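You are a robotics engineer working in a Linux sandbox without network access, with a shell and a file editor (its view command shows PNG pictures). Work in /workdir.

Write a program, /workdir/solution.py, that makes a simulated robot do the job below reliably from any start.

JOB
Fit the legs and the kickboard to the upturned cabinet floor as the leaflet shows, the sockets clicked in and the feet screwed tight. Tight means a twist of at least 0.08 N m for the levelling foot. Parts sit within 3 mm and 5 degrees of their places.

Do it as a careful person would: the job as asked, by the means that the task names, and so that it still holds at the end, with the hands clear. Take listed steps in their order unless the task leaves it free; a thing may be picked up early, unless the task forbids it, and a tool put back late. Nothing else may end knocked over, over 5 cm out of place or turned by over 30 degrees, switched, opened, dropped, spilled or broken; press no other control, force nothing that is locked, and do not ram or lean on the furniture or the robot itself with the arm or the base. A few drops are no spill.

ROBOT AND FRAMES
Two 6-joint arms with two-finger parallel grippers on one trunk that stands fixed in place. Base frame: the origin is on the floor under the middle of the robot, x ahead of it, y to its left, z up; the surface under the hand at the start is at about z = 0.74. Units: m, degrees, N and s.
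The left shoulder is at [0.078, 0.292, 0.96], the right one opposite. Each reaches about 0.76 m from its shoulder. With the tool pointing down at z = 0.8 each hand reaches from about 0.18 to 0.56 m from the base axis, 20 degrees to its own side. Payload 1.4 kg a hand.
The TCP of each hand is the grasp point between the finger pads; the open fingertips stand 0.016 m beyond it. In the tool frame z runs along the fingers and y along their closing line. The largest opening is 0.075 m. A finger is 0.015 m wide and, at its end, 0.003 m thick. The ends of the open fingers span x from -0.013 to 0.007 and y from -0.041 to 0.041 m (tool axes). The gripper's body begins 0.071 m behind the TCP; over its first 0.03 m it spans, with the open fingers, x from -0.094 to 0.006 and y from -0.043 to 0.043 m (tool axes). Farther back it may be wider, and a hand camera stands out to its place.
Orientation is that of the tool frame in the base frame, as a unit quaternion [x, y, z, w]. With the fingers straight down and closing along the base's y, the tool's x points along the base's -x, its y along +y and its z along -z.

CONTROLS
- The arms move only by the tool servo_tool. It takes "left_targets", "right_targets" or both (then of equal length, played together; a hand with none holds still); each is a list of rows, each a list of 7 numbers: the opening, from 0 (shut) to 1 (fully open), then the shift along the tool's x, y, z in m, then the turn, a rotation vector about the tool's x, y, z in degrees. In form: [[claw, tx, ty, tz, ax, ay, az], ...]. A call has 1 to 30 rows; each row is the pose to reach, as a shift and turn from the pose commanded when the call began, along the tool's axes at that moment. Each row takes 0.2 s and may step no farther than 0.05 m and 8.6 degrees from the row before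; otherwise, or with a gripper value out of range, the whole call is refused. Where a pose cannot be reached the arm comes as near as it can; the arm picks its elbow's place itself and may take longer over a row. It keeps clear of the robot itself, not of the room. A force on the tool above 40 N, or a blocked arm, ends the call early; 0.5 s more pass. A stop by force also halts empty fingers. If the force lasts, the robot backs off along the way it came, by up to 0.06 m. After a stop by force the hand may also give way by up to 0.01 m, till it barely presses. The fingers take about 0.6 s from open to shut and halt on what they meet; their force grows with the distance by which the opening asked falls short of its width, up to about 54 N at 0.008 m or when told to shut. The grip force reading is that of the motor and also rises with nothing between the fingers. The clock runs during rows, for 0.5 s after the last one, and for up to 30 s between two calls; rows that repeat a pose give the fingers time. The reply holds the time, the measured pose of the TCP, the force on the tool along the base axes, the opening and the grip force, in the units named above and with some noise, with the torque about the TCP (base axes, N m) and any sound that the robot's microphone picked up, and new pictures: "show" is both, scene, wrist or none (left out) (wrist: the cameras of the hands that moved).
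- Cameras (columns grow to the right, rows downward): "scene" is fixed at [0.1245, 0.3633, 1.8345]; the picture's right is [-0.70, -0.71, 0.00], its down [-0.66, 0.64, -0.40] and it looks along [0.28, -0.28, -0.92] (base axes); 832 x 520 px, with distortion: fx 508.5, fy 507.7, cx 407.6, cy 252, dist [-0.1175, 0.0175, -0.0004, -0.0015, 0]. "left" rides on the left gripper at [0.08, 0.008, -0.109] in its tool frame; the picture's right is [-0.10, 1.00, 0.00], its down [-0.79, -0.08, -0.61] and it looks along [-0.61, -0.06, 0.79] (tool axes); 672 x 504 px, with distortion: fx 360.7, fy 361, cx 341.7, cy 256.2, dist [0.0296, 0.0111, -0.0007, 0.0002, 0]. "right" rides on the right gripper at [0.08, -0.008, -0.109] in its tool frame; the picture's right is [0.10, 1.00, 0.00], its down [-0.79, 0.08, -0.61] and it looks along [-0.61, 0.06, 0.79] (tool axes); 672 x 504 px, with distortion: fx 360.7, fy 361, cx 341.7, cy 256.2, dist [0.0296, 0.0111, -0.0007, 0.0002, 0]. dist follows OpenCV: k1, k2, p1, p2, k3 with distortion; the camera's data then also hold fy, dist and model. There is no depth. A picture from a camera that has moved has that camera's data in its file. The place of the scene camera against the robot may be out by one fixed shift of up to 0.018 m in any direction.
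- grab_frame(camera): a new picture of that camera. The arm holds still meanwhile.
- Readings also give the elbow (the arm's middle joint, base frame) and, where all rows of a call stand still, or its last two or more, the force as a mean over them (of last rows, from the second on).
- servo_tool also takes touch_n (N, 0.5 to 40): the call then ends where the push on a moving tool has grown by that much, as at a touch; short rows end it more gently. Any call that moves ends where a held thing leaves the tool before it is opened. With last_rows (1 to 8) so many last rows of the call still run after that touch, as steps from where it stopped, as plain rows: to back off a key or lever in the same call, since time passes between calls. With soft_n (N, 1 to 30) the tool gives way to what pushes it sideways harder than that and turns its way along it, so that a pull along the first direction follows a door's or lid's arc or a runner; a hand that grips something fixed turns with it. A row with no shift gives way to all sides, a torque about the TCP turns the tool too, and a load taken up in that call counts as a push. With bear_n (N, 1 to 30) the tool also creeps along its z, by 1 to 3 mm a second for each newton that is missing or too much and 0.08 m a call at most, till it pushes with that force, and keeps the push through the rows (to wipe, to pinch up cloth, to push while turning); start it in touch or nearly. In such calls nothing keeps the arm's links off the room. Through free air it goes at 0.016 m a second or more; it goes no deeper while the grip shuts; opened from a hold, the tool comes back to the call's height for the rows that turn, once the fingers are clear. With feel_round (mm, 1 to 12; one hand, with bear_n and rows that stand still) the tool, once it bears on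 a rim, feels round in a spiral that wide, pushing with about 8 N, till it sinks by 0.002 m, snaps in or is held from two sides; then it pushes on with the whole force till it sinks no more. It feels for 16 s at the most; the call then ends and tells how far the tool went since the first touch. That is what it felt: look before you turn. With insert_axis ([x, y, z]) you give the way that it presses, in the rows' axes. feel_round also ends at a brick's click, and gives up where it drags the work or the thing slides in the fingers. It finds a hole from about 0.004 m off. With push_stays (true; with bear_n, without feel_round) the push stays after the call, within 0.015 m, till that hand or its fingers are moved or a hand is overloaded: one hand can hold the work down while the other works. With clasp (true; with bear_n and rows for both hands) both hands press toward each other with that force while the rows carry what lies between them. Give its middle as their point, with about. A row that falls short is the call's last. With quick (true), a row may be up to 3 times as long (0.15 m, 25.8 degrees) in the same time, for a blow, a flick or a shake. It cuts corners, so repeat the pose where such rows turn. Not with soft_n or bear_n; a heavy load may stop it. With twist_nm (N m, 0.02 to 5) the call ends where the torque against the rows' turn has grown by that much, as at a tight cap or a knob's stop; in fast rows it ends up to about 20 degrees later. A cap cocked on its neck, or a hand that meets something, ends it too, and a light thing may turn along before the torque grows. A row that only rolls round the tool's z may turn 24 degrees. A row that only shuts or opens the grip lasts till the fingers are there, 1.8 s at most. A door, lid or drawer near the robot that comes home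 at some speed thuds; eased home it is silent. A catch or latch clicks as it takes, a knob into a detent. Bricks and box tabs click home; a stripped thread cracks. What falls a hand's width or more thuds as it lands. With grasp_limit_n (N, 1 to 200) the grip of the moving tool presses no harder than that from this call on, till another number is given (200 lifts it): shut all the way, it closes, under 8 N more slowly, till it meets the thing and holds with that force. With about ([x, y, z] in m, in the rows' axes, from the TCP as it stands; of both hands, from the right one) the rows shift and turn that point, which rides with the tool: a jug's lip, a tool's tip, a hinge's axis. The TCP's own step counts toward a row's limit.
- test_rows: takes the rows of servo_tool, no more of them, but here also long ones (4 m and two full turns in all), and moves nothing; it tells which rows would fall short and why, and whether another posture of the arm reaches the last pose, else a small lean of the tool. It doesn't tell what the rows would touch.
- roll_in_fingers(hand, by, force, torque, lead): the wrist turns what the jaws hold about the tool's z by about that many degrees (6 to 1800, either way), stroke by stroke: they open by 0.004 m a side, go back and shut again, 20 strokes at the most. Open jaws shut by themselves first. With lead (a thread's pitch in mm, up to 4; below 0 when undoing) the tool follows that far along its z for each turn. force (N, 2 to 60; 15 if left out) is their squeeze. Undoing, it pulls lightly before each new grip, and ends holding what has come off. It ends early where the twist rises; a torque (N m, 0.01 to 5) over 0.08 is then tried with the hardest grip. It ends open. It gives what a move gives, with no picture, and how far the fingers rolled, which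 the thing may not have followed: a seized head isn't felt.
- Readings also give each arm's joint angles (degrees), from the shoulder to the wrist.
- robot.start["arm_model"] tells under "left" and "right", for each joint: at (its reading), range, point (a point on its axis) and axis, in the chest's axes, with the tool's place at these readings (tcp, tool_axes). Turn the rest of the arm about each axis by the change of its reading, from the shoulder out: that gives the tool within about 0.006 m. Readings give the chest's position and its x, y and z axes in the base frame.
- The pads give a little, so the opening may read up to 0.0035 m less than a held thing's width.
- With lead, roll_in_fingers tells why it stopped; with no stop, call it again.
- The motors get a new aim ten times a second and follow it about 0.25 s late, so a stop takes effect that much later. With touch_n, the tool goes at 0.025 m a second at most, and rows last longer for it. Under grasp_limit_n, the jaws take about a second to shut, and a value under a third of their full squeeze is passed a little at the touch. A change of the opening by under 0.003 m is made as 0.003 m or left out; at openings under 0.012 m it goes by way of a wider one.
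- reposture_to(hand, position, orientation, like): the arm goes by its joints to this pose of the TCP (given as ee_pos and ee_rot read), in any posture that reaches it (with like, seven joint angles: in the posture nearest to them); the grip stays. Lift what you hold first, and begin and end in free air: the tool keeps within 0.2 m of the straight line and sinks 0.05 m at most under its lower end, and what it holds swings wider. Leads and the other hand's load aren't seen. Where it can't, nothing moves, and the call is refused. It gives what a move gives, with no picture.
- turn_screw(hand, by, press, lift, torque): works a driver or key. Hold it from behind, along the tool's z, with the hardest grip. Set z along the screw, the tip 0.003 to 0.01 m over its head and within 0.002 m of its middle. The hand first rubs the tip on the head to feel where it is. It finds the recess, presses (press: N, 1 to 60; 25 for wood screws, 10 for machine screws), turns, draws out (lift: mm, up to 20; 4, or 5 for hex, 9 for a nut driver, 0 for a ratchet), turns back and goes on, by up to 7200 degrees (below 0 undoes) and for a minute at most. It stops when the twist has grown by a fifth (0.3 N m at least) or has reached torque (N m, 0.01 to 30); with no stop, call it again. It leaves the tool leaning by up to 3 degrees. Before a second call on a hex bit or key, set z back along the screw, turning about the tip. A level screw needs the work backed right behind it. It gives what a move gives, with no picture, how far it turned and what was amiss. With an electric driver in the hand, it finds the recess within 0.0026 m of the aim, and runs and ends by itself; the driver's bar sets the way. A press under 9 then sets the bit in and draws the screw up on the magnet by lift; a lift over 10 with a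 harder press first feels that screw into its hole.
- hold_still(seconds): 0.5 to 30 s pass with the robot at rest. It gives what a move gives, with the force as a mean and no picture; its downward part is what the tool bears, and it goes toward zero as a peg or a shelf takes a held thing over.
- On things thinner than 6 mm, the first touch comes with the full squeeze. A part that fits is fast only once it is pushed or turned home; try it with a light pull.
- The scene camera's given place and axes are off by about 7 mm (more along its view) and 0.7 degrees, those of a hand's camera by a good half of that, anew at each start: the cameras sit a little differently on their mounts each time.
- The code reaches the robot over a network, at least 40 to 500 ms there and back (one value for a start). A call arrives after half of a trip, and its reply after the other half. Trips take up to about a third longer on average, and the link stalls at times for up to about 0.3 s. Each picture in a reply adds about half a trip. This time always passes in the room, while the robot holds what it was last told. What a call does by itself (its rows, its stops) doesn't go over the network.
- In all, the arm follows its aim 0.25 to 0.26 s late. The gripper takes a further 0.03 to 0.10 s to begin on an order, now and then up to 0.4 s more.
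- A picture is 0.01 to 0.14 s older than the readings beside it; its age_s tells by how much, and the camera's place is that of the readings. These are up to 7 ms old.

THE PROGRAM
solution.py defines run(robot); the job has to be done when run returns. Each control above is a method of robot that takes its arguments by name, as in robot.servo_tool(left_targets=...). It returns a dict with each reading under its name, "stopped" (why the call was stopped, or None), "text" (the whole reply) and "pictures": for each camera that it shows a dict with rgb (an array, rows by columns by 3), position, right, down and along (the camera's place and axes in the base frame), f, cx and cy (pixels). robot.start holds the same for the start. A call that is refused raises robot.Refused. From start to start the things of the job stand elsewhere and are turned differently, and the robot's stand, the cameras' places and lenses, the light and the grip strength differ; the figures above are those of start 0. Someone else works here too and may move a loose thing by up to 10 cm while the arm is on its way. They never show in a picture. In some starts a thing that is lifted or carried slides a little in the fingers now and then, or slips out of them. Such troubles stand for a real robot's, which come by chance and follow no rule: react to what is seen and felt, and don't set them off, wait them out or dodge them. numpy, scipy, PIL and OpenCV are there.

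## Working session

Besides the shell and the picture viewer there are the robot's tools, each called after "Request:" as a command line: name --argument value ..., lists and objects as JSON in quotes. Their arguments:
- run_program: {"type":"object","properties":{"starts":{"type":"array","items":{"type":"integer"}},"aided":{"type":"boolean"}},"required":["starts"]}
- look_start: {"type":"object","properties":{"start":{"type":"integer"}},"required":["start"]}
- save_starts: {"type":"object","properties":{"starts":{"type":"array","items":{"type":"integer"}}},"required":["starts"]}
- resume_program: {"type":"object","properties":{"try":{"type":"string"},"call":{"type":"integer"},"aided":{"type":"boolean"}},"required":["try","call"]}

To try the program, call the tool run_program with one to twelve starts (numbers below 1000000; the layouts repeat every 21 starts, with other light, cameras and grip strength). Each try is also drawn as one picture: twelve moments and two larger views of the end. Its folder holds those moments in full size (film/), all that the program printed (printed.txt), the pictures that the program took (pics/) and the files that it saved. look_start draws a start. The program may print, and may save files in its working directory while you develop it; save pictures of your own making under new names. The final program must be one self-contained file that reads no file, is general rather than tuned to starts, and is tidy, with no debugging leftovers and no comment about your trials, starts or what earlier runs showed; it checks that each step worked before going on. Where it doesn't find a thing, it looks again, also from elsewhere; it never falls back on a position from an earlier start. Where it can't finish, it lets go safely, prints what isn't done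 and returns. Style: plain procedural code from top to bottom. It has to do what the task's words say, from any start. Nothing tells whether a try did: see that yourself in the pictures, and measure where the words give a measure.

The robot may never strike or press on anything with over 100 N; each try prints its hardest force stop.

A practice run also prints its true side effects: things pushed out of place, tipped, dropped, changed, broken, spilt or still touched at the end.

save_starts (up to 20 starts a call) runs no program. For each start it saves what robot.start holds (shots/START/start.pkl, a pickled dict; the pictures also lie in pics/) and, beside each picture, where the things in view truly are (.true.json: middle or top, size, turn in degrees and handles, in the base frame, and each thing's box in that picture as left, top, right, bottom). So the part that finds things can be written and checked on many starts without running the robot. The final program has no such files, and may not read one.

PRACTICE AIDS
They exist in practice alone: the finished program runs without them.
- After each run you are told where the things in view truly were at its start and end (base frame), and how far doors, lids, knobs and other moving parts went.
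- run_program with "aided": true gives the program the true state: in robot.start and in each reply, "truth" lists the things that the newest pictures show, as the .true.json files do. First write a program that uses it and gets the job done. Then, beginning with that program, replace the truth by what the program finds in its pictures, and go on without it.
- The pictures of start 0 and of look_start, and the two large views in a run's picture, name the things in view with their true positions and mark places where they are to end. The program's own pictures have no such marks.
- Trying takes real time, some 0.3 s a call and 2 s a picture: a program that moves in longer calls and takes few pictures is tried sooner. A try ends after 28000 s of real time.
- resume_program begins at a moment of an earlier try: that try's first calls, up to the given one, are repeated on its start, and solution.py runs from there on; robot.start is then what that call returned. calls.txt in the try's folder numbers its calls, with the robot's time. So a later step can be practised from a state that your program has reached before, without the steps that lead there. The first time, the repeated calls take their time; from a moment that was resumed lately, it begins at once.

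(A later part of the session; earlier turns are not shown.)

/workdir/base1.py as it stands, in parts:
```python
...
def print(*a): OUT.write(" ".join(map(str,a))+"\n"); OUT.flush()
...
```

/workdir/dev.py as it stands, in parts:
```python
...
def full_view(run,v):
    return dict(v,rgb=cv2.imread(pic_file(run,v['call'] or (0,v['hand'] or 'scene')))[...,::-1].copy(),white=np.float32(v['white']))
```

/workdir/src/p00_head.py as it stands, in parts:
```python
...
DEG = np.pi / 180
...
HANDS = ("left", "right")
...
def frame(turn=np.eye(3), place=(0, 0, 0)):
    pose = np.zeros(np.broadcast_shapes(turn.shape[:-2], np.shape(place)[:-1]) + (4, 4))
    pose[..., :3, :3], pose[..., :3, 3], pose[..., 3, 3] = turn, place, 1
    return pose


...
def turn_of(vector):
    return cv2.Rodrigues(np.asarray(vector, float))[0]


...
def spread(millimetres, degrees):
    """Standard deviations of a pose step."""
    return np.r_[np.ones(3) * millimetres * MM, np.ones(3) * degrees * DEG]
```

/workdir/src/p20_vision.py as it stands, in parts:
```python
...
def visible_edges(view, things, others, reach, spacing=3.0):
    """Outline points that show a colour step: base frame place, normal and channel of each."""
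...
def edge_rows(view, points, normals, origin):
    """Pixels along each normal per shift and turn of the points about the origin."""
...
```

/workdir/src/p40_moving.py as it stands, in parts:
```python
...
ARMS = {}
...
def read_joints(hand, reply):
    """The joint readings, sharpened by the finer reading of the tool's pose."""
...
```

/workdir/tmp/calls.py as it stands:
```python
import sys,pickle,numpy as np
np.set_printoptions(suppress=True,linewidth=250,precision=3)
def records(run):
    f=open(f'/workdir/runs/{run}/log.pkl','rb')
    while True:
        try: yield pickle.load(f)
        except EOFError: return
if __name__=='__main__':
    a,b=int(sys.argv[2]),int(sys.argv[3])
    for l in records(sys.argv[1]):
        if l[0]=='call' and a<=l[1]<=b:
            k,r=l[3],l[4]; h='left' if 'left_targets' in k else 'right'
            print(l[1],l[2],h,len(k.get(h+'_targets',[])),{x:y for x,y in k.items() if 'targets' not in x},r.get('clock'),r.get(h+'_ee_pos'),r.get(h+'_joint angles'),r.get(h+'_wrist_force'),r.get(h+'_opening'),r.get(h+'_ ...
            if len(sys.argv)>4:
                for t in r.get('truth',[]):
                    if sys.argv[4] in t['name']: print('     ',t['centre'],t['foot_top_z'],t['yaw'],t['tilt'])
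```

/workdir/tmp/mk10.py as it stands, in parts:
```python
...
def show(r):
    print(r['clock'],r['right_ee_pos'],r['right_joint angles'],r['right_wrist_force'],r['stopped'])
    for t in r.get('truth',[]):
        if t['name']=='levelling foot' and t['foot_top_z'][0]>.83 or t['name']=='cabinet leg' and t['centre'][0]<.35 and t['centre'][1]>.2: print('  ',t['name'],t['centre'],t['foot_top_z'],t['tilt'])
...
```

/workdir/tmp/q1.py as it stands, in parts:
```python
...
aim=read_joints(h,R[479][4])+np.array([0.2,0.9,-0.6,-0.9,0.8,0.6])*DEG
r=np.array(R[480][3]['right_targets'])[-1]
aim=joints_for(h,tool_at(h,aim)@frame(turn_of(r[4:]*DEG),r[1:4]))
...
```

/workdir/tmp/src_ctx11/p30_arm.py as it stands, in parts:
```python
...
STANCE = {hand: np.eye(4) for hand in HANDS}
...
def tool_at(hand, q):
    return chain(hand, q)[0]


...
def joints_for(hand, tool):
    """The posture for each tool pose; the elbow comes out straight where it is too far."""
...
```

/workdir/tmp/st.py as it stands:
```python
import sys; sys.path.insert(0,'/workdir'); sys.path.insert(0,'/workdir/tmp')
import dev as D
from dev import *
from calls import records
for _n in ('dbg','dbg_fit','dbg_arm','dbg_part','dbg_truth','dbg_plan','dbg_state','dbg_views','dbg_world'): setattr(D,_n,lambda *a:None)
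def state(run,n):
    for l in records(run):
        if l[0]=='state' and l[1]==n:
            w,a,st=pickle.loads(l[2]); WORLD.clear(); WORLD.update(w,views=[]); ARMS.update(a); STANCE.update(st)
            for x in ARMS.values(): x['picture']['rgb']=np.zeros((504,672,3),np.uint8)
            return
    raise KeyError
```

View /workdir/tmp/a.png

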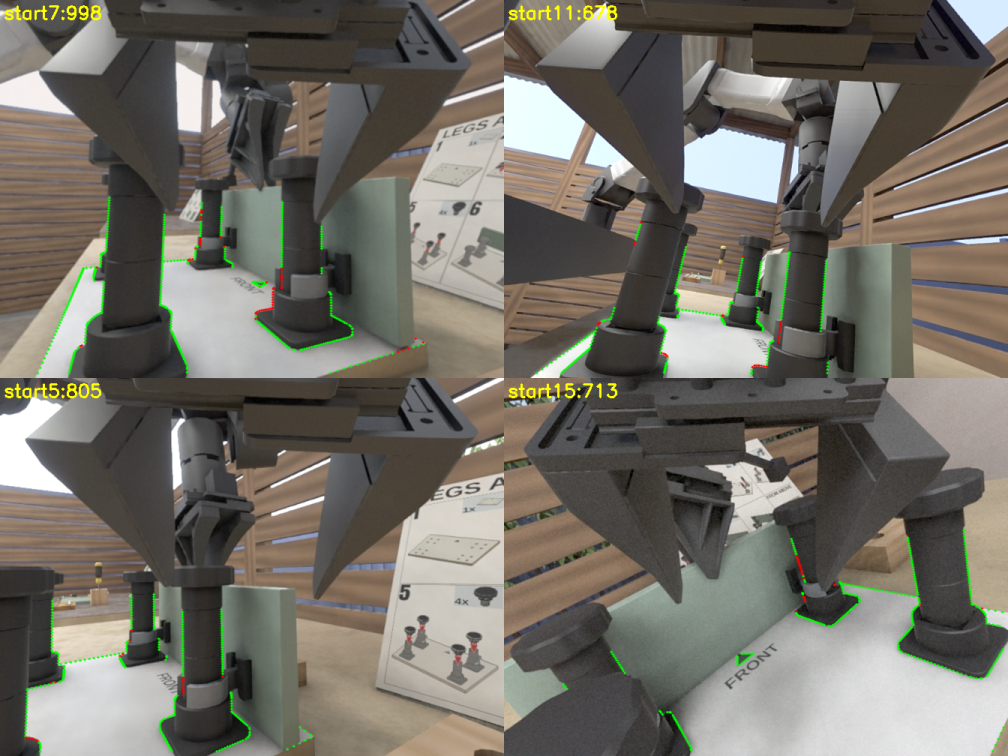

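```bash
cd /workdir/tmp; export OMP_NUM_THREADS=1 OPENBLAS_NUM_THREADS=1; for r in 033_start{4,5,6,8,10,11,13,14,16} 034_start{0,2,7,11,15,17,18,19,20}; do echo -n "$r: "; grep -h "fit m board" ../runs/$r/out.txt | awk '{printf "%s:%s/%s ", $1,$6,$7}' | cut -c1-230; echo; done; sed -n '/^def over_table/,/^def visible_edges/p;/^def find_steps/,$p' ../src/p20_vision.py; cat q6.py
```

```text
033_start4: 713:0.96/75 727:0.77/269 738:0.86/32 741:0.71/30 753:0.98/120 756:0.94/89 758:0.98/95 760:0.96/103 762:0.96/104 764:0.97/104 766:0.97/101 768:0.94/64 772:0.77/77 

033_start5: 716:0.92/171 731:0.83/162 735:0.85/169 738:0.77/151 740:0.71/125 742:0.72/129 744:0.75/126 746:0.76/112 748:0.81/123 750:0.69/104 754:0.69/101 779:0.24/17 779:0.80/106 789:0.89/157 793:0.93/172 795:0.84/148 797:0.84/150 799:0.85/1

033_start6: 652:0.83/73 665:0.93/199 669:0.93/167 672:0.88/158 674:0.79/130 676:0.88/135 678:0.87/131 680:0.81/120 682:0.82/122 684:0.83/108 688:0.81/129 

033_start8: 568:0.22/22 568:0.37/16 568:0.81/42 581:0.88/303 591:0.98/101 679:0.35/33 679:0.32/30 679:0.65/51 679:0.90/27 690:0.77/195 693:0.76/174 695:0.77/139 697:0.77/143 699:0.77/141 701:0.76/137 703:0.71/123 705:0.86/135 709:0.81/132 

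033_start10: 709:0.89/85 719:0.85/169 723:0.83/151 725:0.78/134 727:0.78/135 729:0.78/131 731:0.80/128 733:0.77/118 735:0.75/81 739:0.77/85 

033_start11: 1266:0.85/34 1279:0.79/286 1289:0.86/168 

033_start13: 731:0.94/17 744:0.89/327 755:0.85/121 758:0.94/153 772:0.88/186 776:0.87/155 778:0.80/114 780:0.74/106 782:0.85/119 784:0.91/122 786:0.91/125 788:0.89/107 792:0.87/113 

033_start14: 753:0.87/66 764:0.92/140 768:0.85/129 771:0.84/123 774:0.74/107 776:0.81/97 778:0.80/99 780:0.82/95 782:0.84/114 784:0.80/105 786:0.78/77 790:0.82/81 

033_start16: 674:0.91/103 685:0.88/205 689:0.84/171 692:0.85/187 694:0.77/153 696:0.74/148 698:0.80/151 700:0.81/146 702:0.83/151 704:0.82/135 708:0.81/151 

034_start0: 611:0.97/235 622:0.83/162 626:0.92/138 629:0.81/126 632:0.75/116 635:0.92/133 638:0.78/119 641:0.82/123 643:0.84/100 645:0.84/84 647:0.80/86 649:0.71/84 651:0.66/79 651:0.68/79 651:0.61/63 651:0.36/53 651:0.74/75 653:0.68/74 653:0

034_start2: 
034_start7: 739:0.91/226 777:0.96/287 813:0.94/281 850:0.92/183 888:0.88/198 926:0.93/247 963:0.95/300 976:0.40/67 976:0.83/126 980:0.79/144 984:0.77/142 988:0.81/160 990:0.72/123 992:0.75/135 994:0.72/130 996:0.78/131 998:0.83/143 1000:0.85/

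034_start11: 651:0.81/205 662:0.92/160 666:0.92/154 668:0.88/147 670:0.86/144 672:0.75/123 674:0.84/137 676:0.82/134 678:0.86/132 682:0.86/134 

034_start15: 682:0.87/238 694:0.88/167 698:0.82/131 701:0.86/148 703:0.83/123 705:0.80/107 707:0.84/118 709:0.79/92 711:0.81/91 713:0.80/78 717:0.85/88 

034_start17: 684:0.88/198 697:0.93/125 701:0.84/107 704:0.85/103 707:0.91/108 710:0.81/100 712:0.84/88 714:0.86/91 716:0.85/91 718:0.88/81 720:0.91/84 722:0.83/79 726:0.90/78 

034_start18: 679:0.87/273 691:0.86/156 694:0.89/152 697:0.87/148 699:0.86/146 701:0.87/142 703:0.86/139 705:0.89/142 707:0.91/143 709:0.90/103 713:0.90/111 

034_start19: 535:0.91/204 549:0.90/251 559:0.85/181 652:0.88/287 663:0.83/155 667:0.91/150 671:0.87/138 673:0.93/151 675:0.88/142 677:0.88/115 679:0.73/101 681:0.85/112 683:0.84/98 687:0.88/109 

034_start20: 222:0.93/302 235:0.93/267 245:0.86/267 802:0.71/165 814:0.85/232 823:0.85/238 825:0.80/229 839:0.94/149 842:0.87/103 845:0.87/109 847:0.83/119 849:0.75/112 851:0.77/114 853:0.80/115 855:0.76/105 857:0.91/106 861:0.91/105 

def over_table(view, points):
    """Whether the table lies behind each point (camera frame)."""
    eye, rays = view["pose"][:3, 3], unit(points) @ view["pose"][:3, :3].T
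    spots = eye[:2] + rays[:, :2] * (TABLE - eye[2]) / np.minimum(rays[:, 2:], -1e-3)
    return ((spots > AREA[0]) & (spots < AREA[1])).all(1)


def visible_edges(view, things, others, reach, spacing=3.0):
def find_steps(view, points, normals, channel, reach):
    """How far along its normal each edge lies in the picture (pixels), and its strength."""
    ticks = np.arange(-reach - 3, reach + 3.01, 0.5)
    across = normals[:, ::-1] * (1, -1)
    line = project(view, points)[:, None] + ticks[None, :, None] * normals[:, None]
    picture, profile = colours_of(view), 0
    for side in (-1.0, 0.0, 1.0):
        spots = (line + side * across[:, None]).astype(np.float32)
        profile = profile + cv2.remap(picture, spots[..., 0], spots[..., 1], cv2.INTER_LINEAR,
                                      borderMode=cv2.BORDER_REPLICATE) / 3
    slope = ndimage.gaussian_filter1d((profile * channel[:, None]).sum(2), 1.6, order=1) * 2
    peak = (slope[:, 6:-6] >= slope[:, 5:-7]) & (slope[:, 6:-6] > slope[:, 7:-5])
    score = slope[:, 6:-6] * peak * np.exp(-0.5 * (ticks[6:-6] / reach) ** 2)
    best = score.argmax(1) + 6
    rows = np.arange(len(best))
    before, at, after = slope[rows, best - 1], slope[rows, best], slope[rows, best + 1]
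    fine = np.clip((after - before) / np.maximum(2 * (2 * at - before - after), 1e-9), -1, 1)
    return ticks[best] + 0.5 * fine, np.where(score.max(1) > 0, at, 0.0)


def edge_rows(view, points, normals, origin):
    """Pixels along each normal per shift and turn of the points about the origin."""
    local = apply(inverse(view["pose"]), points)
    xy = local[:, :2] / local[:, 2:]
    pull = np.c_[normals, -(normals * xy).sum(1)] * view["f"][0] / local[:, 2:]
    pull = pull @ view["pose"][:3, :3].T
    return np.c_[pull, np.cross(points - origin, pull)]


def fit_edges(views, things, others, slack, reaches=(10, 5, 3, 2), centre=None, spacing=3.0):
    """Move the things as one until their outlines lie on the pictures' edges.

    slack gives the deviations allowed from centre (left out: the first thing's pose). The result
    holds the first thing's pose, the information on it, the number of edges that should show, and
    the share and count of them that agree.
    """
    pose = things[0]["pose"]
    centre = pose if centre is None else centre
    prior = np.diag(1 / np.asarray(slack) ** 2)
    result = {"pose": pose, "info": np.zeros((6, 6)), "share": 0.0, "count": 0, "edges": 0}
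    for reach in reaches:
        change = pose @ inverse(things[0]["pose"])
        placed = [{"kind": t["kind"], "pose": change @ t["pose"]} for t in things]
        terms = []
        for view in views:
            points, normals, channel = visible_edges(view, placed, others, reach, spacing)
            if len(points):
                miss, strength = find_steps(view, points, normals, channel, reach)
                terms.append(np.c_[edge_rows(view, points, normals, pose[:3, 3]), miss,
                                   np.clip(strength / 0.012 - 0.3, 0, 1)])
        if sum(map(len, terms)) < 8:
            continue
        terms = np.vstack(terms)
        rows, miss, clear = terms[:, :6], terms[:, 6], terms[:, 7]
        back, step = step_between(pose, centre), np.zeros(6)
        for width in np.geomspace(reach, max(0.12 * reach, 0.35), 6):
            weight = clear / (1 + ((miss - rows @ step) / width) ** 2) ** 2
            info = (rows.T * weight) @ rows / max(0.7, 0.15 * reach) ** 2
            pull = rows.T @ (weight * miss) / max(0.7, 0.15 * reach) ** 2
            step = np.linalg.solve(info + prior, pull + prior @ back)
        pose = moved(pose, step)
        agree = (np.abs(miss - rows @ step) < 0.9) & (clear > 0.3)
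        result = {"pose": pose, "info": info, "share": agree.mean(), "count": int(agree.sum()),
                  "edges": len(agree)}
    return result


from st import *
new=D.over_table; E=[]; ims=[]
for run in ['034_start0','033_start5','034_start7','034_start11','034_start15','034_start17','034_start19','034_start20','033_start4','033_start13','033_start6','033_start8','033_start10','033_start14','033_start16','034_start18']:
    recs=list(records(run)); state(run,[l[1] for l in recs if l[0]=='state'][-1]); seen=set(); out=[]
    FL={l[1]:l for l in recs if l[0]=='fit' and l[2]=='floor'}; TR={l[1]:l[4].get('truth') for l in recs if l[0]=='call'}
    for l in recs:
        if l[0]=='fit' and l[4][0]['kind']=='board' and l[1] not in seen and l[1] in FL:
            seen.add(l[1]); v=full_view('runs/'+run,l[3][0]); r=[]
            tr={t['name']:t for t in TR[l[1]] or TR[l[1]-1]}; f,b=tr['cabinet floor'],tr['green kickboard']
            true=rot_z(-f['yaw']*DEG)@(np.array(b['centre'])-(*f['centre'][:2],.756)); F=FL[l[1]][6]['pose']@frame(place=-SEATS[2])
            for fn in (lambda v,p:np.ones(len(p),bool),new):
                D.over_table=fn
                fit=fit_edges([v],[l[4][0]],l[5],spread(10,4),(22,11,5,3,2))
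                if fit['share']<.88: fit=better(fit,fit_edges([v],[l[4][0]],l[5],spread(10,4),NARROW))
                r.append((apply(inverse(F)@fit['pose'],(0,-.0042,.0575))-true)/MM)
            out.append(r)
            if (run,l[1]) in (('033_start13',776),('033_start4',756),('034_start0',683),('034_start11',672)): ims.append(np.ascontiguousarray(v['rgb'][::-1,::-1]))
    o=np.array(out); print(run,len(o),'old',np.sqrt((o[:,0]**2).mean(0)).round(1),np.abs(o[:,0]).max().round(1),'new',np.sqrt((o[:,1]**2).mean(0)).round(1),np.abs(o[:,1]).max().round(1),flush=True)
cv2.imwrite('a.png',cv2.resize(np.vstack([np.hstack(ims[:2]),np.hstack(ims[2:])]),None,fx=.7,fy=.7)[...,::-1])
```

```bash
cd /workdir/tmp; export OMP_NUM_THREADS=1 OPENBLAS_NUM_THREADS=1; cat > lo2.py <<'E'
from st import *
state('037_start7',828)
for l in records('037_start7'):
    if l[0]=='fit' and l[1]==841:
        v=full_view('runs/037_start7',l[3][0]); print(l[2],v['pose'][:3,3],(v['q']/DEG).round(), [t['kind'] for t in l[4]],[t['kind'] for t in l[5]])
        for sp in (3.,8.):
            e,n,c=visible_edges(v,l[4],l[5],4,sp); rows=edge_rows(v,e,n,l[4][0]['pose'][:3,3]); print(sp,len(e),np.sqrt(np.diag(np.linalg.inv(rows.T@rows+np.diag(spread(20,5)**-2))))/spread(1,1))
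    if l[0]=='call' and l[1]==840: print(l[3].keys(), l[4]['right_ee_pos'], l[4]['right_joint angles'], len(l[3]['right_targets']), [k for k in l[4] if 'reach' in k])
E
python3 lo2.py; sed -n '80,86p' ../runs/037_start7/out.txt | cut -c1-250
```

```text
dict_keys(['right_targets']) [0.4402, 0.0715, 0.9657] [54.7, 27.9, 0.0, 89.6, 12.1, 127.1, 8.0] 28 []
m [0.319 0.    0.952] [ 55.  28.  90.  12. 127.   8.] ['board'] ['floor', 'block', 'stand', 'leaflet', 'leg', 'leg', 'foot', 'clip', 'foot', 'socket', 'socket', 'leg', 'socket', 'foot', 'foot', 'clip', 'socket', 'leg', 'trunk']
3.0 82 [1.252 0.891 0.568 0.3   0.804 0.953]
8.0 31 [1.913 1.506 0.899 0.464 1.265 1.415]
floor [0.319 0.    0.952] [ 55.  28.  90.  12. 127.   8.] ['holes', 'floor', 'holes', 'holes', 'holes', 'leg', 'leg', 'socket', 'socket', 'leg', 'socket', 'socket', 'leg'] ['block', 'stand', 'leaflet', 'foot', 'clip', 'foot', 'foot', 'foot', 'clip', 'trunk', 'board']
3.0 100 [0.738 0.763 0.716 0.384 0.475 0.77 ]
8.0 37 [1.291 1.326 1.25  0.639 0.774 1.399]
835 2402s at grasp l tcp [647.3  87.2 855.4] err [ 0.   0.9  0.5 -0.1  0.1 -0. ] lag [ 0.6  1.7 -1.  -1.7  1.1  0.9] F [-10.8   3.    0.4] T [0.01, 0.12, -0.07] o 45.1 0.1
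836 2404s shut l tcp [648.6  85.8 858.6] lag [ 0.3  0.9 -0.3 -0.9  0.7  0.2] F [-5.   1.8  1.6] T [0.13, 0.13, -0.12] o 21 25.4
839 2413s lookout 80 [1.08 1.15 1.26] [-268.54  -68.37   96.19]
841 2421s ! grab_frame {'taken': ''}
841 2421s fit m board 0.70 56 d [ 0.9 -0.6 -8.3  0.1 -0.5 -0. ] sd [1.6 1.  0.7 0.4 0.9 1.2] at [560.   74.6 773.1] -89.1 3.0
841 2421s fit floor holes 0.71 88 d [-0.3  1.  -3.2  0.1  0.   0.9] sd [0.9 0.9 0.8 0.3 0.2 0.5] at [507.9 182.8 752.8] -88.4 0.1
842 2421s resync l [-0.2  0.   2.   1.2 -1.9  0.6] [ 0.1 -0.3 -0.8 -0.2  0.  -0.1]
```

```bash
cd /workdir/tmp; export OMP_NUM_THREADS=1 OPENBLAS_NUM_THREADS=1; cat > lo2.py <<'E'
from st import *
state('037_start7',828); h='right'; T=tool_at(h,ARMS[h]['aim']); print(ARMS[h]['drag'].T/DEG,ARMS[h]['sure'],ARMS[h]['aim']/DEG,ARMS[h]['q']/DEG)
for l in records('037_start7'):
    if l[0]=='call' and l[1]>828 and l[1]<850:
        if 'right_targets' in l[3]:
            rows=np.array(l[3]['right_targets']); Q=np.array([joints_for(h,T@frame(turn_of(r[4:]*DEG),r[1:4])) for r in rows]); T=tool_at(h,Q[-1]); print(l[1],(Q[[0,5,10,15,20,-6,-5,-4,-3,-1]]/DEG).round(1))
        print(l[1],l[4].get('right_joint angles'))
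E
python3 lo2.py | head -34
```

```text
[[ 0.065  0.148 -0.38   0.027 -0.06   0.125]
 [ 0.427  1.192  1.018  1.046  0.947  0.69 ]] False [-34.429 -25.267  72.973  56.496  90.129  -0.765] [-36.88  -20.631  69.376  56.987  87.394   1.007]
829 [-36.9, -20.7, 0.0, 69.3, 56.9, 87.4, 0.9]
830 [-36.9, -20.7, 0.0, 69.3, 56.9, 87.4, 0.9]
831 [-36.9, -20.7, 0.0, 69.2, 56.9, 87.4, 0.9]
832 [-36.9, -20.7, 0.0, 69.2, 56.9, 87.4, 0.9]
833 [-36.9, -20.7, 0.0, 69.2, 56.9, 87.4, 0.9]
834 [-36.9, -20.7, 0.0, 69.2, 56.9, 87.4, 0.9]
835 [-36.9, -20.7, 0.0, 69.2, 56.9, 87.4, 0.9]
836 [-36.9, -20.7, 0.0, 69.2, 56.9, 87.4, 0.9]
837 [-36.9, -20.7, 0.0, 69.2, 56.9, 87.3, 0.9]
838 [-36.9, -20.7, 0.0, 69.2, 56.9, 87.3, 0.9]
839 [-36.9, -20.7, 0.0, 69.2, 56.9, 87.3, 0.9]
840 [[-34.8 -19.6  69.2  55.   89.    2. ]
 [-13.3  -7.9  74.7  44.6  98.5   4.1]
 [  9.3   4.3  80.5  33.7 108.5   6.3]
 [ 30.1  15.6  85.9  23.7 117.7   8.3]
 [ 46.4  24.5  90.1  15.8 124.9   9.9]
 [ 51.5  27.3  91.5  13.4 127.2  10.4]
 [ 54.2  28.7  92.2  12.  128.4  10.7]
 [ 56.1  29.7  92.7  11.1 129.2  10.9]
 [ 57.4  30.5  93.   10.5 129.8  11. ]
 [ 57.4  30.5  93.   10.5 129.8  11. ]]
840 [54.7, 27.9, 0.0, 89.6, 12.1, 127.1, 8.0]
841 None
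842 [54.7, 27.9, 0.0, 89.8, 11.7, 127.1, 8.0]
843 [54.7, 27.9, 0.0, 89.9, 11.6, 127.1, 8.0]
844 [54.7, 28.0, 0.0, 89.9, 11.6, 127.1, 8.0]
845 None
846 [54.8, 28.0, 0.0, 90.0, 11.6, 127.1, 8.0]
847 [54.8, 28.0, 0.0, 90.0, 11.6, 127.1, 8.0]
848 [54.8, 28.0, 0.0, 90.0, 11.6, 127.1, 8.0]
849 None
```

```bash
cd /workdir/tmp; export OMP_NUM_THREADS=1 OPENBLAS_NUM_THREADS=1; cat > ds.py <<'E'
from st import *
import glob,os,sys
for run in sorted(map(os.path.basename,glob.glob('/workdir/runs/'+sys.argv[1]))):
    out=[]; n=0
    for l in records(run):
        if l[0]=='state':
            w,a,st=pickle.loads(l[2])
            for h in HANDS:
                r=np.abs(a[h]['aim']-a[h]['q']-a[h]['drag'][:,0])-a[h]['drag'][:,1]; n+=1
                if r.max()>1.3*DEG: out.append('%d%s%s:%.1f'%(l[1],h[0],'S' if a[h]['sure'] else '',r.max()/DEG))
    print(run,n,' '.join(out)[:330])
E
python3 ds.py '03[457]_*'
cat > lo2.py <<'E'
from st import *
state('037_start7',787); h='right'; T=tool_at(h,ARMS[h]['aim']); print(ARMS[h]['sure'],ARMS[h]['aim']/DEG,ARMS[h]['q']/DEG)
for l in records('037_start7'):
    if l[0]=='call' and l[1]>787 and l[1]<828:
        if 'right_targets' in l[3]:
            rows=np.array(l[3]['right_targets']); Q=np.array([joints_for(h,T@frame(turn_of(r[4:]*DEG),r[1:4])) for r in rows]); T=tool_at(h,Q[-1]); print(l[1],(Q[-1]/DEG).round(0),(Q[-1]-read_joints(h,l[4]))/DEG,[k for k in l[4] if 'reach' in k or 'short' in k])
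E
python3 lo2.py
```

```text
034_start0 48 
034_start11 52 
034_start15 44 
034_start17 44 
034_start18 46 
034_start19 44 
034_start2 42 
034_start20 62 89l:1.4 430lS:1.3 593l:2.5 646l:2.3 667l:2.3
034_start7 64 302lS:3.3 380lS:2.2 401l:2.1 473l:2.5 473r:2.2 501r:1.6 554r:1.4 579l:2.2 632l:2.4 887r:1.3 925r:2.1 962r:2.9 1008r:1.7
False [-34.429 -25.267  72.973  56.496  90.129  -0.765] [-37.078 -21.004  69.179  55.986  86.779   0.382]
801 [-67. -11. 116.  62.  68.  -5.] [-3.567 -2.714  4.482  1.317  0.112 -4.008] []
802 [-58.   8.  99.  65.  74. -87.] [-1.155 -2.622  4.25  -0.331  2.511 -3.731] []
803 [-57.   9.  98.  65.  74. -92.] [-1.271 -2.604  4.258 -0.593  2.255 -2.544] []
804 [-29.  -5. 101.  73.  83. -86.] [ 0.943 -6.056  7.474 -0.58   2.918  0.971] []
805 [ -9.   1. 101.  66.  71. -78.] [ 1.769 -3.313  7.294 -2.963  0.944  2.239] []
806 [  -7.   27.   79.   80.   48. -107.] [ 1.262 -3.167  8.857 -4.563  0.415  1.103] []
807 [-61.   9. 107.  42.  40. -72.] [-2.42  -5.126  5.523 -0.584  0.192 -2.292] []
808 [ -3. -44. 126.  63.  78. -53.] [ 4.663 -5.011  4.188  2.66   4.398  3.644] []
809 [ -9. -29. 118.  63.  92.  24.] [ 2.016 -3.407  2.967  1.957  3.734  3.649] []
810 [-10. -23. 116.  65. 103.  77.] [ 1.603 -3.368  3.624  1.362  3.226  2.26 ] []
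811 [ 44.  -6. 109.  78. 111.  92.] [4.715 0.859 2.893 1.309 1.016 5.573] []
812 [ 60.   7. 102.  73. 128.  85.] [4.064 2.708 0.655 0.539 0.599 4.123] []
813 [-34. -25.  73.  56.  90.  -1.] [ 2.309 -4.832  2.808 -0.698  2.61  -2.151] []Traceback (most recent call last):
  File "/workdir/tmp/ds.py", line 5, in <module>
    for l in records(run):
             ~~~~~~~^^^^^
  File "/workdir/tmp/calls.py", line 4, in records
    f=open(f'/workdir/runs/{run}/log.pkl','rb')
FileNotFoundError: [Errno 2] No such file or directory: '/workdir/runs/035_start18/log.pkl'
```

```bash
cd /workdir/tmp; export OMP_NUM_THREADS=1 OPENBLAS_NUM_THREADS=1; cat > ds2.py <<'E'
from st import *
import sys
run,a,b,h=sys.argv[1],int(sys.argv[2]),int(sys.argv[3]),sys.argv[4]
S=[l[1] for l in records(run) if l[0]=='state' and l[1]<=a][-1]
state(run,S); T=tool_at(h,ARMS[h]['aim']); dr=ARMS[h]['drag']; prev=0
for l in records(run):
    if l[0]=='call' and S<l[1]<=b:
        k=l[3]
        if h+'_targets' in k:
            rows=np.array(k[h+'_targets']); Q=np.array([joints_for(h,T@frame(turn_of(r[4:]*DEG),r[1:4])) for r in rows]); T=T@frame(turn_of(rows[-1,4:]*DEG),rows[-1,1:4]); q=read_joints(h,l[4])
            if l[4]['stopped']: T=tool_at(h,q)
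            r=(Q[-1]-q-dr[:,0]); e=(np.abs(r)-dr[:,1]).max()/DEG
            if abs(e-prev)>.6: print(l[1],len(rows),(Q[-1]/DEG).round(0),(r/DEG).round(1),'min',(Q.min(0)/DEG).round(),'max',(Q.max(0)/DEG).round(),[x for x in k if 'targets' not in x],[x for x in l[4] if 'reach' in x or 'short' in x],(l[4]['stopped'] or '')[:40])
            prev=e
        elif l[2]=='reposture_to' and k['hand']==h:
            T=STANCE[h]@frame(Rotation.from_quat(k['orientation']).as_matrix(),k['position'])
E
python3 ds2.py 034_start7 401 473 right | cut -c1-220 | head -8; echo; python3 ds2.py 034_start7 260 302 left | cut -c1-220| tail -5; echo;  python3 ds2.py 034_start20 560 593 left | cut -c1-220| head -8; echo; python3 ds2.py 034_start7 745 962 right | cut -c1-220 | head -12
```

```text
402 7 [31. 50. 41. 64. 90. -1.] [ 0.1 -2.7  1.4 -1.3 -1.  -0.8] min [31. 50. 39. 64. 90. -1.] max [31. 51. 41. 67. 90.  1.] ['show'] [] 
405 9 [ 28.  60.  32.  77.  72. -60.] [-0.2  0.1  0.3 -0.2 -0.3 -0.4] min [ 28.  60.  32.  77.  72. -60.] max [ 28.  60.  32.  77.  72. -60.] ['grasp_limit_n'] [] 
406 15 [ 32.  52.  48.  61. 100.  25.] [ 0.3  1.5 -1.2  1.6  2.2  1.7] min [ 28.  48.  30.  56.  74. -61.] max [ 32.  62.  52.  77. 100.  25.] ['twist_nm'] [] 
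409 16 [ 29.  53.  46.  62.  81. -24.] [-0.6  1.5 -0.6  1.2 -1.4 -2.3] min [ 29.  49.  26.  56.  81. -24.] max [ 32.  63.  51.  80. 109.  60.] [] [] 
410 11 [ 28.  64.  26.  80.  72. -61.] [-0.5  0.5  0.3  0.1 -0.7 -0.8] min [ 28.  54.  26.  63.  72. -61.] max [ 28.  64.  44.  80.  79. -30.] ['show'] [] 
412 15 [ 32.  53.  46.  61. 100.  24.] [ 0.1  1.2 -0.7  0.9  2.7  1.7] min [ 28.  49.  28.  56.  74. -61.] max [ 32.  60.  51.  78. 100.  24.] ['twist_nm'] [] 
413 11 [ 33.  63.  27.  79. 109.  61.] [ 0.3  1.5 -1.1  2.2  1.7  0.3] min [ 32.  54.  27.  63. 102.  30.] max [ 33.  63.  45.  79. 109.  61.] ['twist_nm'] [] 
416 15 [ 29.  53.  46.  62.  81. -24.] [-0.5  1.8 -1.2  1.4 -1.2 -2.3] min [ 29.  49.  26.  56.  81. -24.] max [ 32.  62.  51.  80. 109.  59.] [] [] 

297 10 [-47.  -3. 111.  74.  52. -83.] [-1.3 -2.6  2.1  3.2 -0.3 -0.9] min [-47.  -3.  95.  64.  52. -83.] max [-21.  11. 111.  74.  58. -83.] ['show'] [] 
298 12 [-74.   8.  96.  68.  80. -78.] [-1.7  0.5 -0.7 -0.1  1.1 -0.8] min [-74.   1.  96.  68.  55. -81.] max [-48.   8. 107.  71.  80. -78.] ['show'] [] 
299 10 [-78.  38.  64.  75.  47. -79.] [-1.3  1.4 -1.3  3.4 -0.7 -1.8] min [-78.  10.  64.  70.  47. -79.] max [-73.  38.  94.  75.  76. -78.] ['show'] [] 
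300 18 [-97.   4. 106.  72.  61. -16.] [-2.  -1.3  0.2  0.9  1.3 -1.3] min [-97.   4.  68.  72.  49. -75.] max [-77.  35. 106.  72.  61. -16.] ['show'] [] 
302 11 [ 45. -30. 117.  77. 120.  86.] [ 3.8 -1.   0.9  4.3  1.5  3.6] min [ -7. -30. 111.  63. 106.  68.] max [ 45. -17. 117.  77. 120.  86.] ['show'] [] 

510 28 [22. 60. 25. 85. 91. -2.] [ 0.3  2.9 -4.5  3.5  1.1  0.6] min [ 12.  35.  25.  58.  52. -65.] max [22. 60. 67. 85. 91. -2.] ['show'] [] 
511 4 [20. 52. 43. 71. 91. -4.] [-0.6 -1.4  0.  -0.4  1.1 -0.9] min [20. 52. 35. 71. 91. -4.] max [21. 54. 43. 77. 91. -3.] [] [] 
512 17 [18. 50. 47. 78. 99. 74.] [-0.5 -2.1  0.9  1.3  1.3  0.8] min [18. 50. 41. 73. 91. -4.] max [20. 53. 47. 78. 99. 74.] ['show'] [] 
513 6 [19. 51. 47. 77. 98. 73.] [-0.3 -0.8  0.1  0.7  0.6  0.3] min [19. 51. 47. 77. 98. 73.] max [19. 51. 47. 77. 98. 73.] ['grasp_limit_n'] [] 
514 16 [ 22.  55.  41.  71.  88. -10.] [ 0.6  1.3 -1.1 -0.6 -1.5 -2.1] min [ 18.  50.  41.  71.  88. -10.] max [22. 55. 45. 78. 99. 73.] ['twist_nm'] [] 
519 6 [19. 51. 48. 76. 99. 73.] [-0.3 -0.7  0.3  0.7  0.5  0.2] min [19. 51. 48. 76. 99. 73.] max [19. 51. 48. 76. 99. 73.] ['grasp_limit_n'] [] 
520 15 [22. 55. 42. 70. 88. -9.] [ 0.6  1.  -0.7 -0.4 -1.2 -2.1] min [19. 50. 42. 70. 88. -9.] max [22. 55. 46. 77. 99. 73.] ['twist_nm'] [] 
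524 14 [19. 50. 48. 77. 99. 74.] [-0.6 -1.5 -0.1  1.7  1.1  0.7] min [19. 50. 44. 73. 93.  9.] max [20. 55. 48. 77. 99. 74.] ['show'] [] 

751 15 [-19.  -2. 101.  75. 104. -43.] [ 0.1 -1.   3.2  1.1  1.1 -1.1] min [-33. -23.  74.  59.  92. -43.] max [-19.  -2. 101.  75. 104.  -2.] [] [] 
753 13 [  2.  15.  91.  70.  70. -69.] [ 0.5 -0.3  1.2 -1.5 -0.7 -0.1] min [-16.   2.  91.  70.  70. -69.] max [  2.  15.  99.  74. 101. -48.] ['show'] [] 
754 10 [ 30.   7.  97.  56.  81. -52.] [ 1.  -2.8  2.6 -1.7  1.   1.8] min [  4.   7.  92.  56.  73. -67.] max [ 30.  13.  97.  70.  81. -52.] ['show'] [] 
760 28 [ -46.  -11.  121.   77.   53. -108.] [-1.6 -0.7  2.6 -0.  -0.7 -1.5] min [ -46.  -30.  111.   62.   53. -108.] max [ 58. -11. 127.  82. 124.  70.] ['show'] [] 
761 11 [-73. -24. 127.  75.  48. -95.] [-2.9 -1.8  1.8  1.1 -0.8 -1.9] min [ -73.  -24.  120.   75.   48. -106.] max [-46. -12. 127.  77.  53. -95.] ['show'] [] 
762 16 [-50.  47.  47.  72.  54. -95.] [-0.6 -1.4  4.8 -1.1  0.8 -1.4] min [-69. -20.  47.  72.  50. -95.] max [-50.  47. 122.  74.  54. -94.] ['show'] [] 
763 18 [-33. -25.  75.  56.  92.   1.] [-0.2 -1.8  1.5 -0.2  1.   0.8] min [-48. -25.  44.  56.  55. -91.] max [-33.  45.  75.  71.  92.   1.] [] [] 
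789 16 [-47. -27. 130.  47.  85.  45.] [-1.2 -2.5  1.8 -0.9 -0.9  1.6] min [-47. -27.  77.  47.  85.   2.] max [-34. -24. 130.  55.  90.  45.] ['show'] [] 
798 20 [ 24.   6. 105.  60. 128.  90.] [-0.   1.1 -1.8 -0.1  1.6  1.8] min [-73. -15. 105.  60.  66. -51.] max [ 24.   6. 120.  72. 128.  90.] ['show'] [] 
800 20 [-34. -25.  73.  56.  90.  -1.] [-1.  -2.1  0.2 -1.1 -0.1 -0.3] min [-34. -25.  73.  56.  90.  -1.] max [ 64.  11.  93.  74. 128.  87.] [] [] 
829 18 [ 23.  10. 100.  44. 120.  35.] [-0.2 -2.   0.9 -1.7  2.7 -1.6] min [-47.  10.  88.  44.  84.  35.] max [ 23.  11. 100.  67. 120.  47.] ['show'] [] 
831 10 [ 41.  -9. 102.  76.  95.  85.] [ 0.7 -1.4 -0.8 -1.3  1.4  1. ] min [ 32.  -9. 102.  76.  95.  78.] max [ 41.  -0. 105.  79. 120.  85.] ['show'] [] 
```

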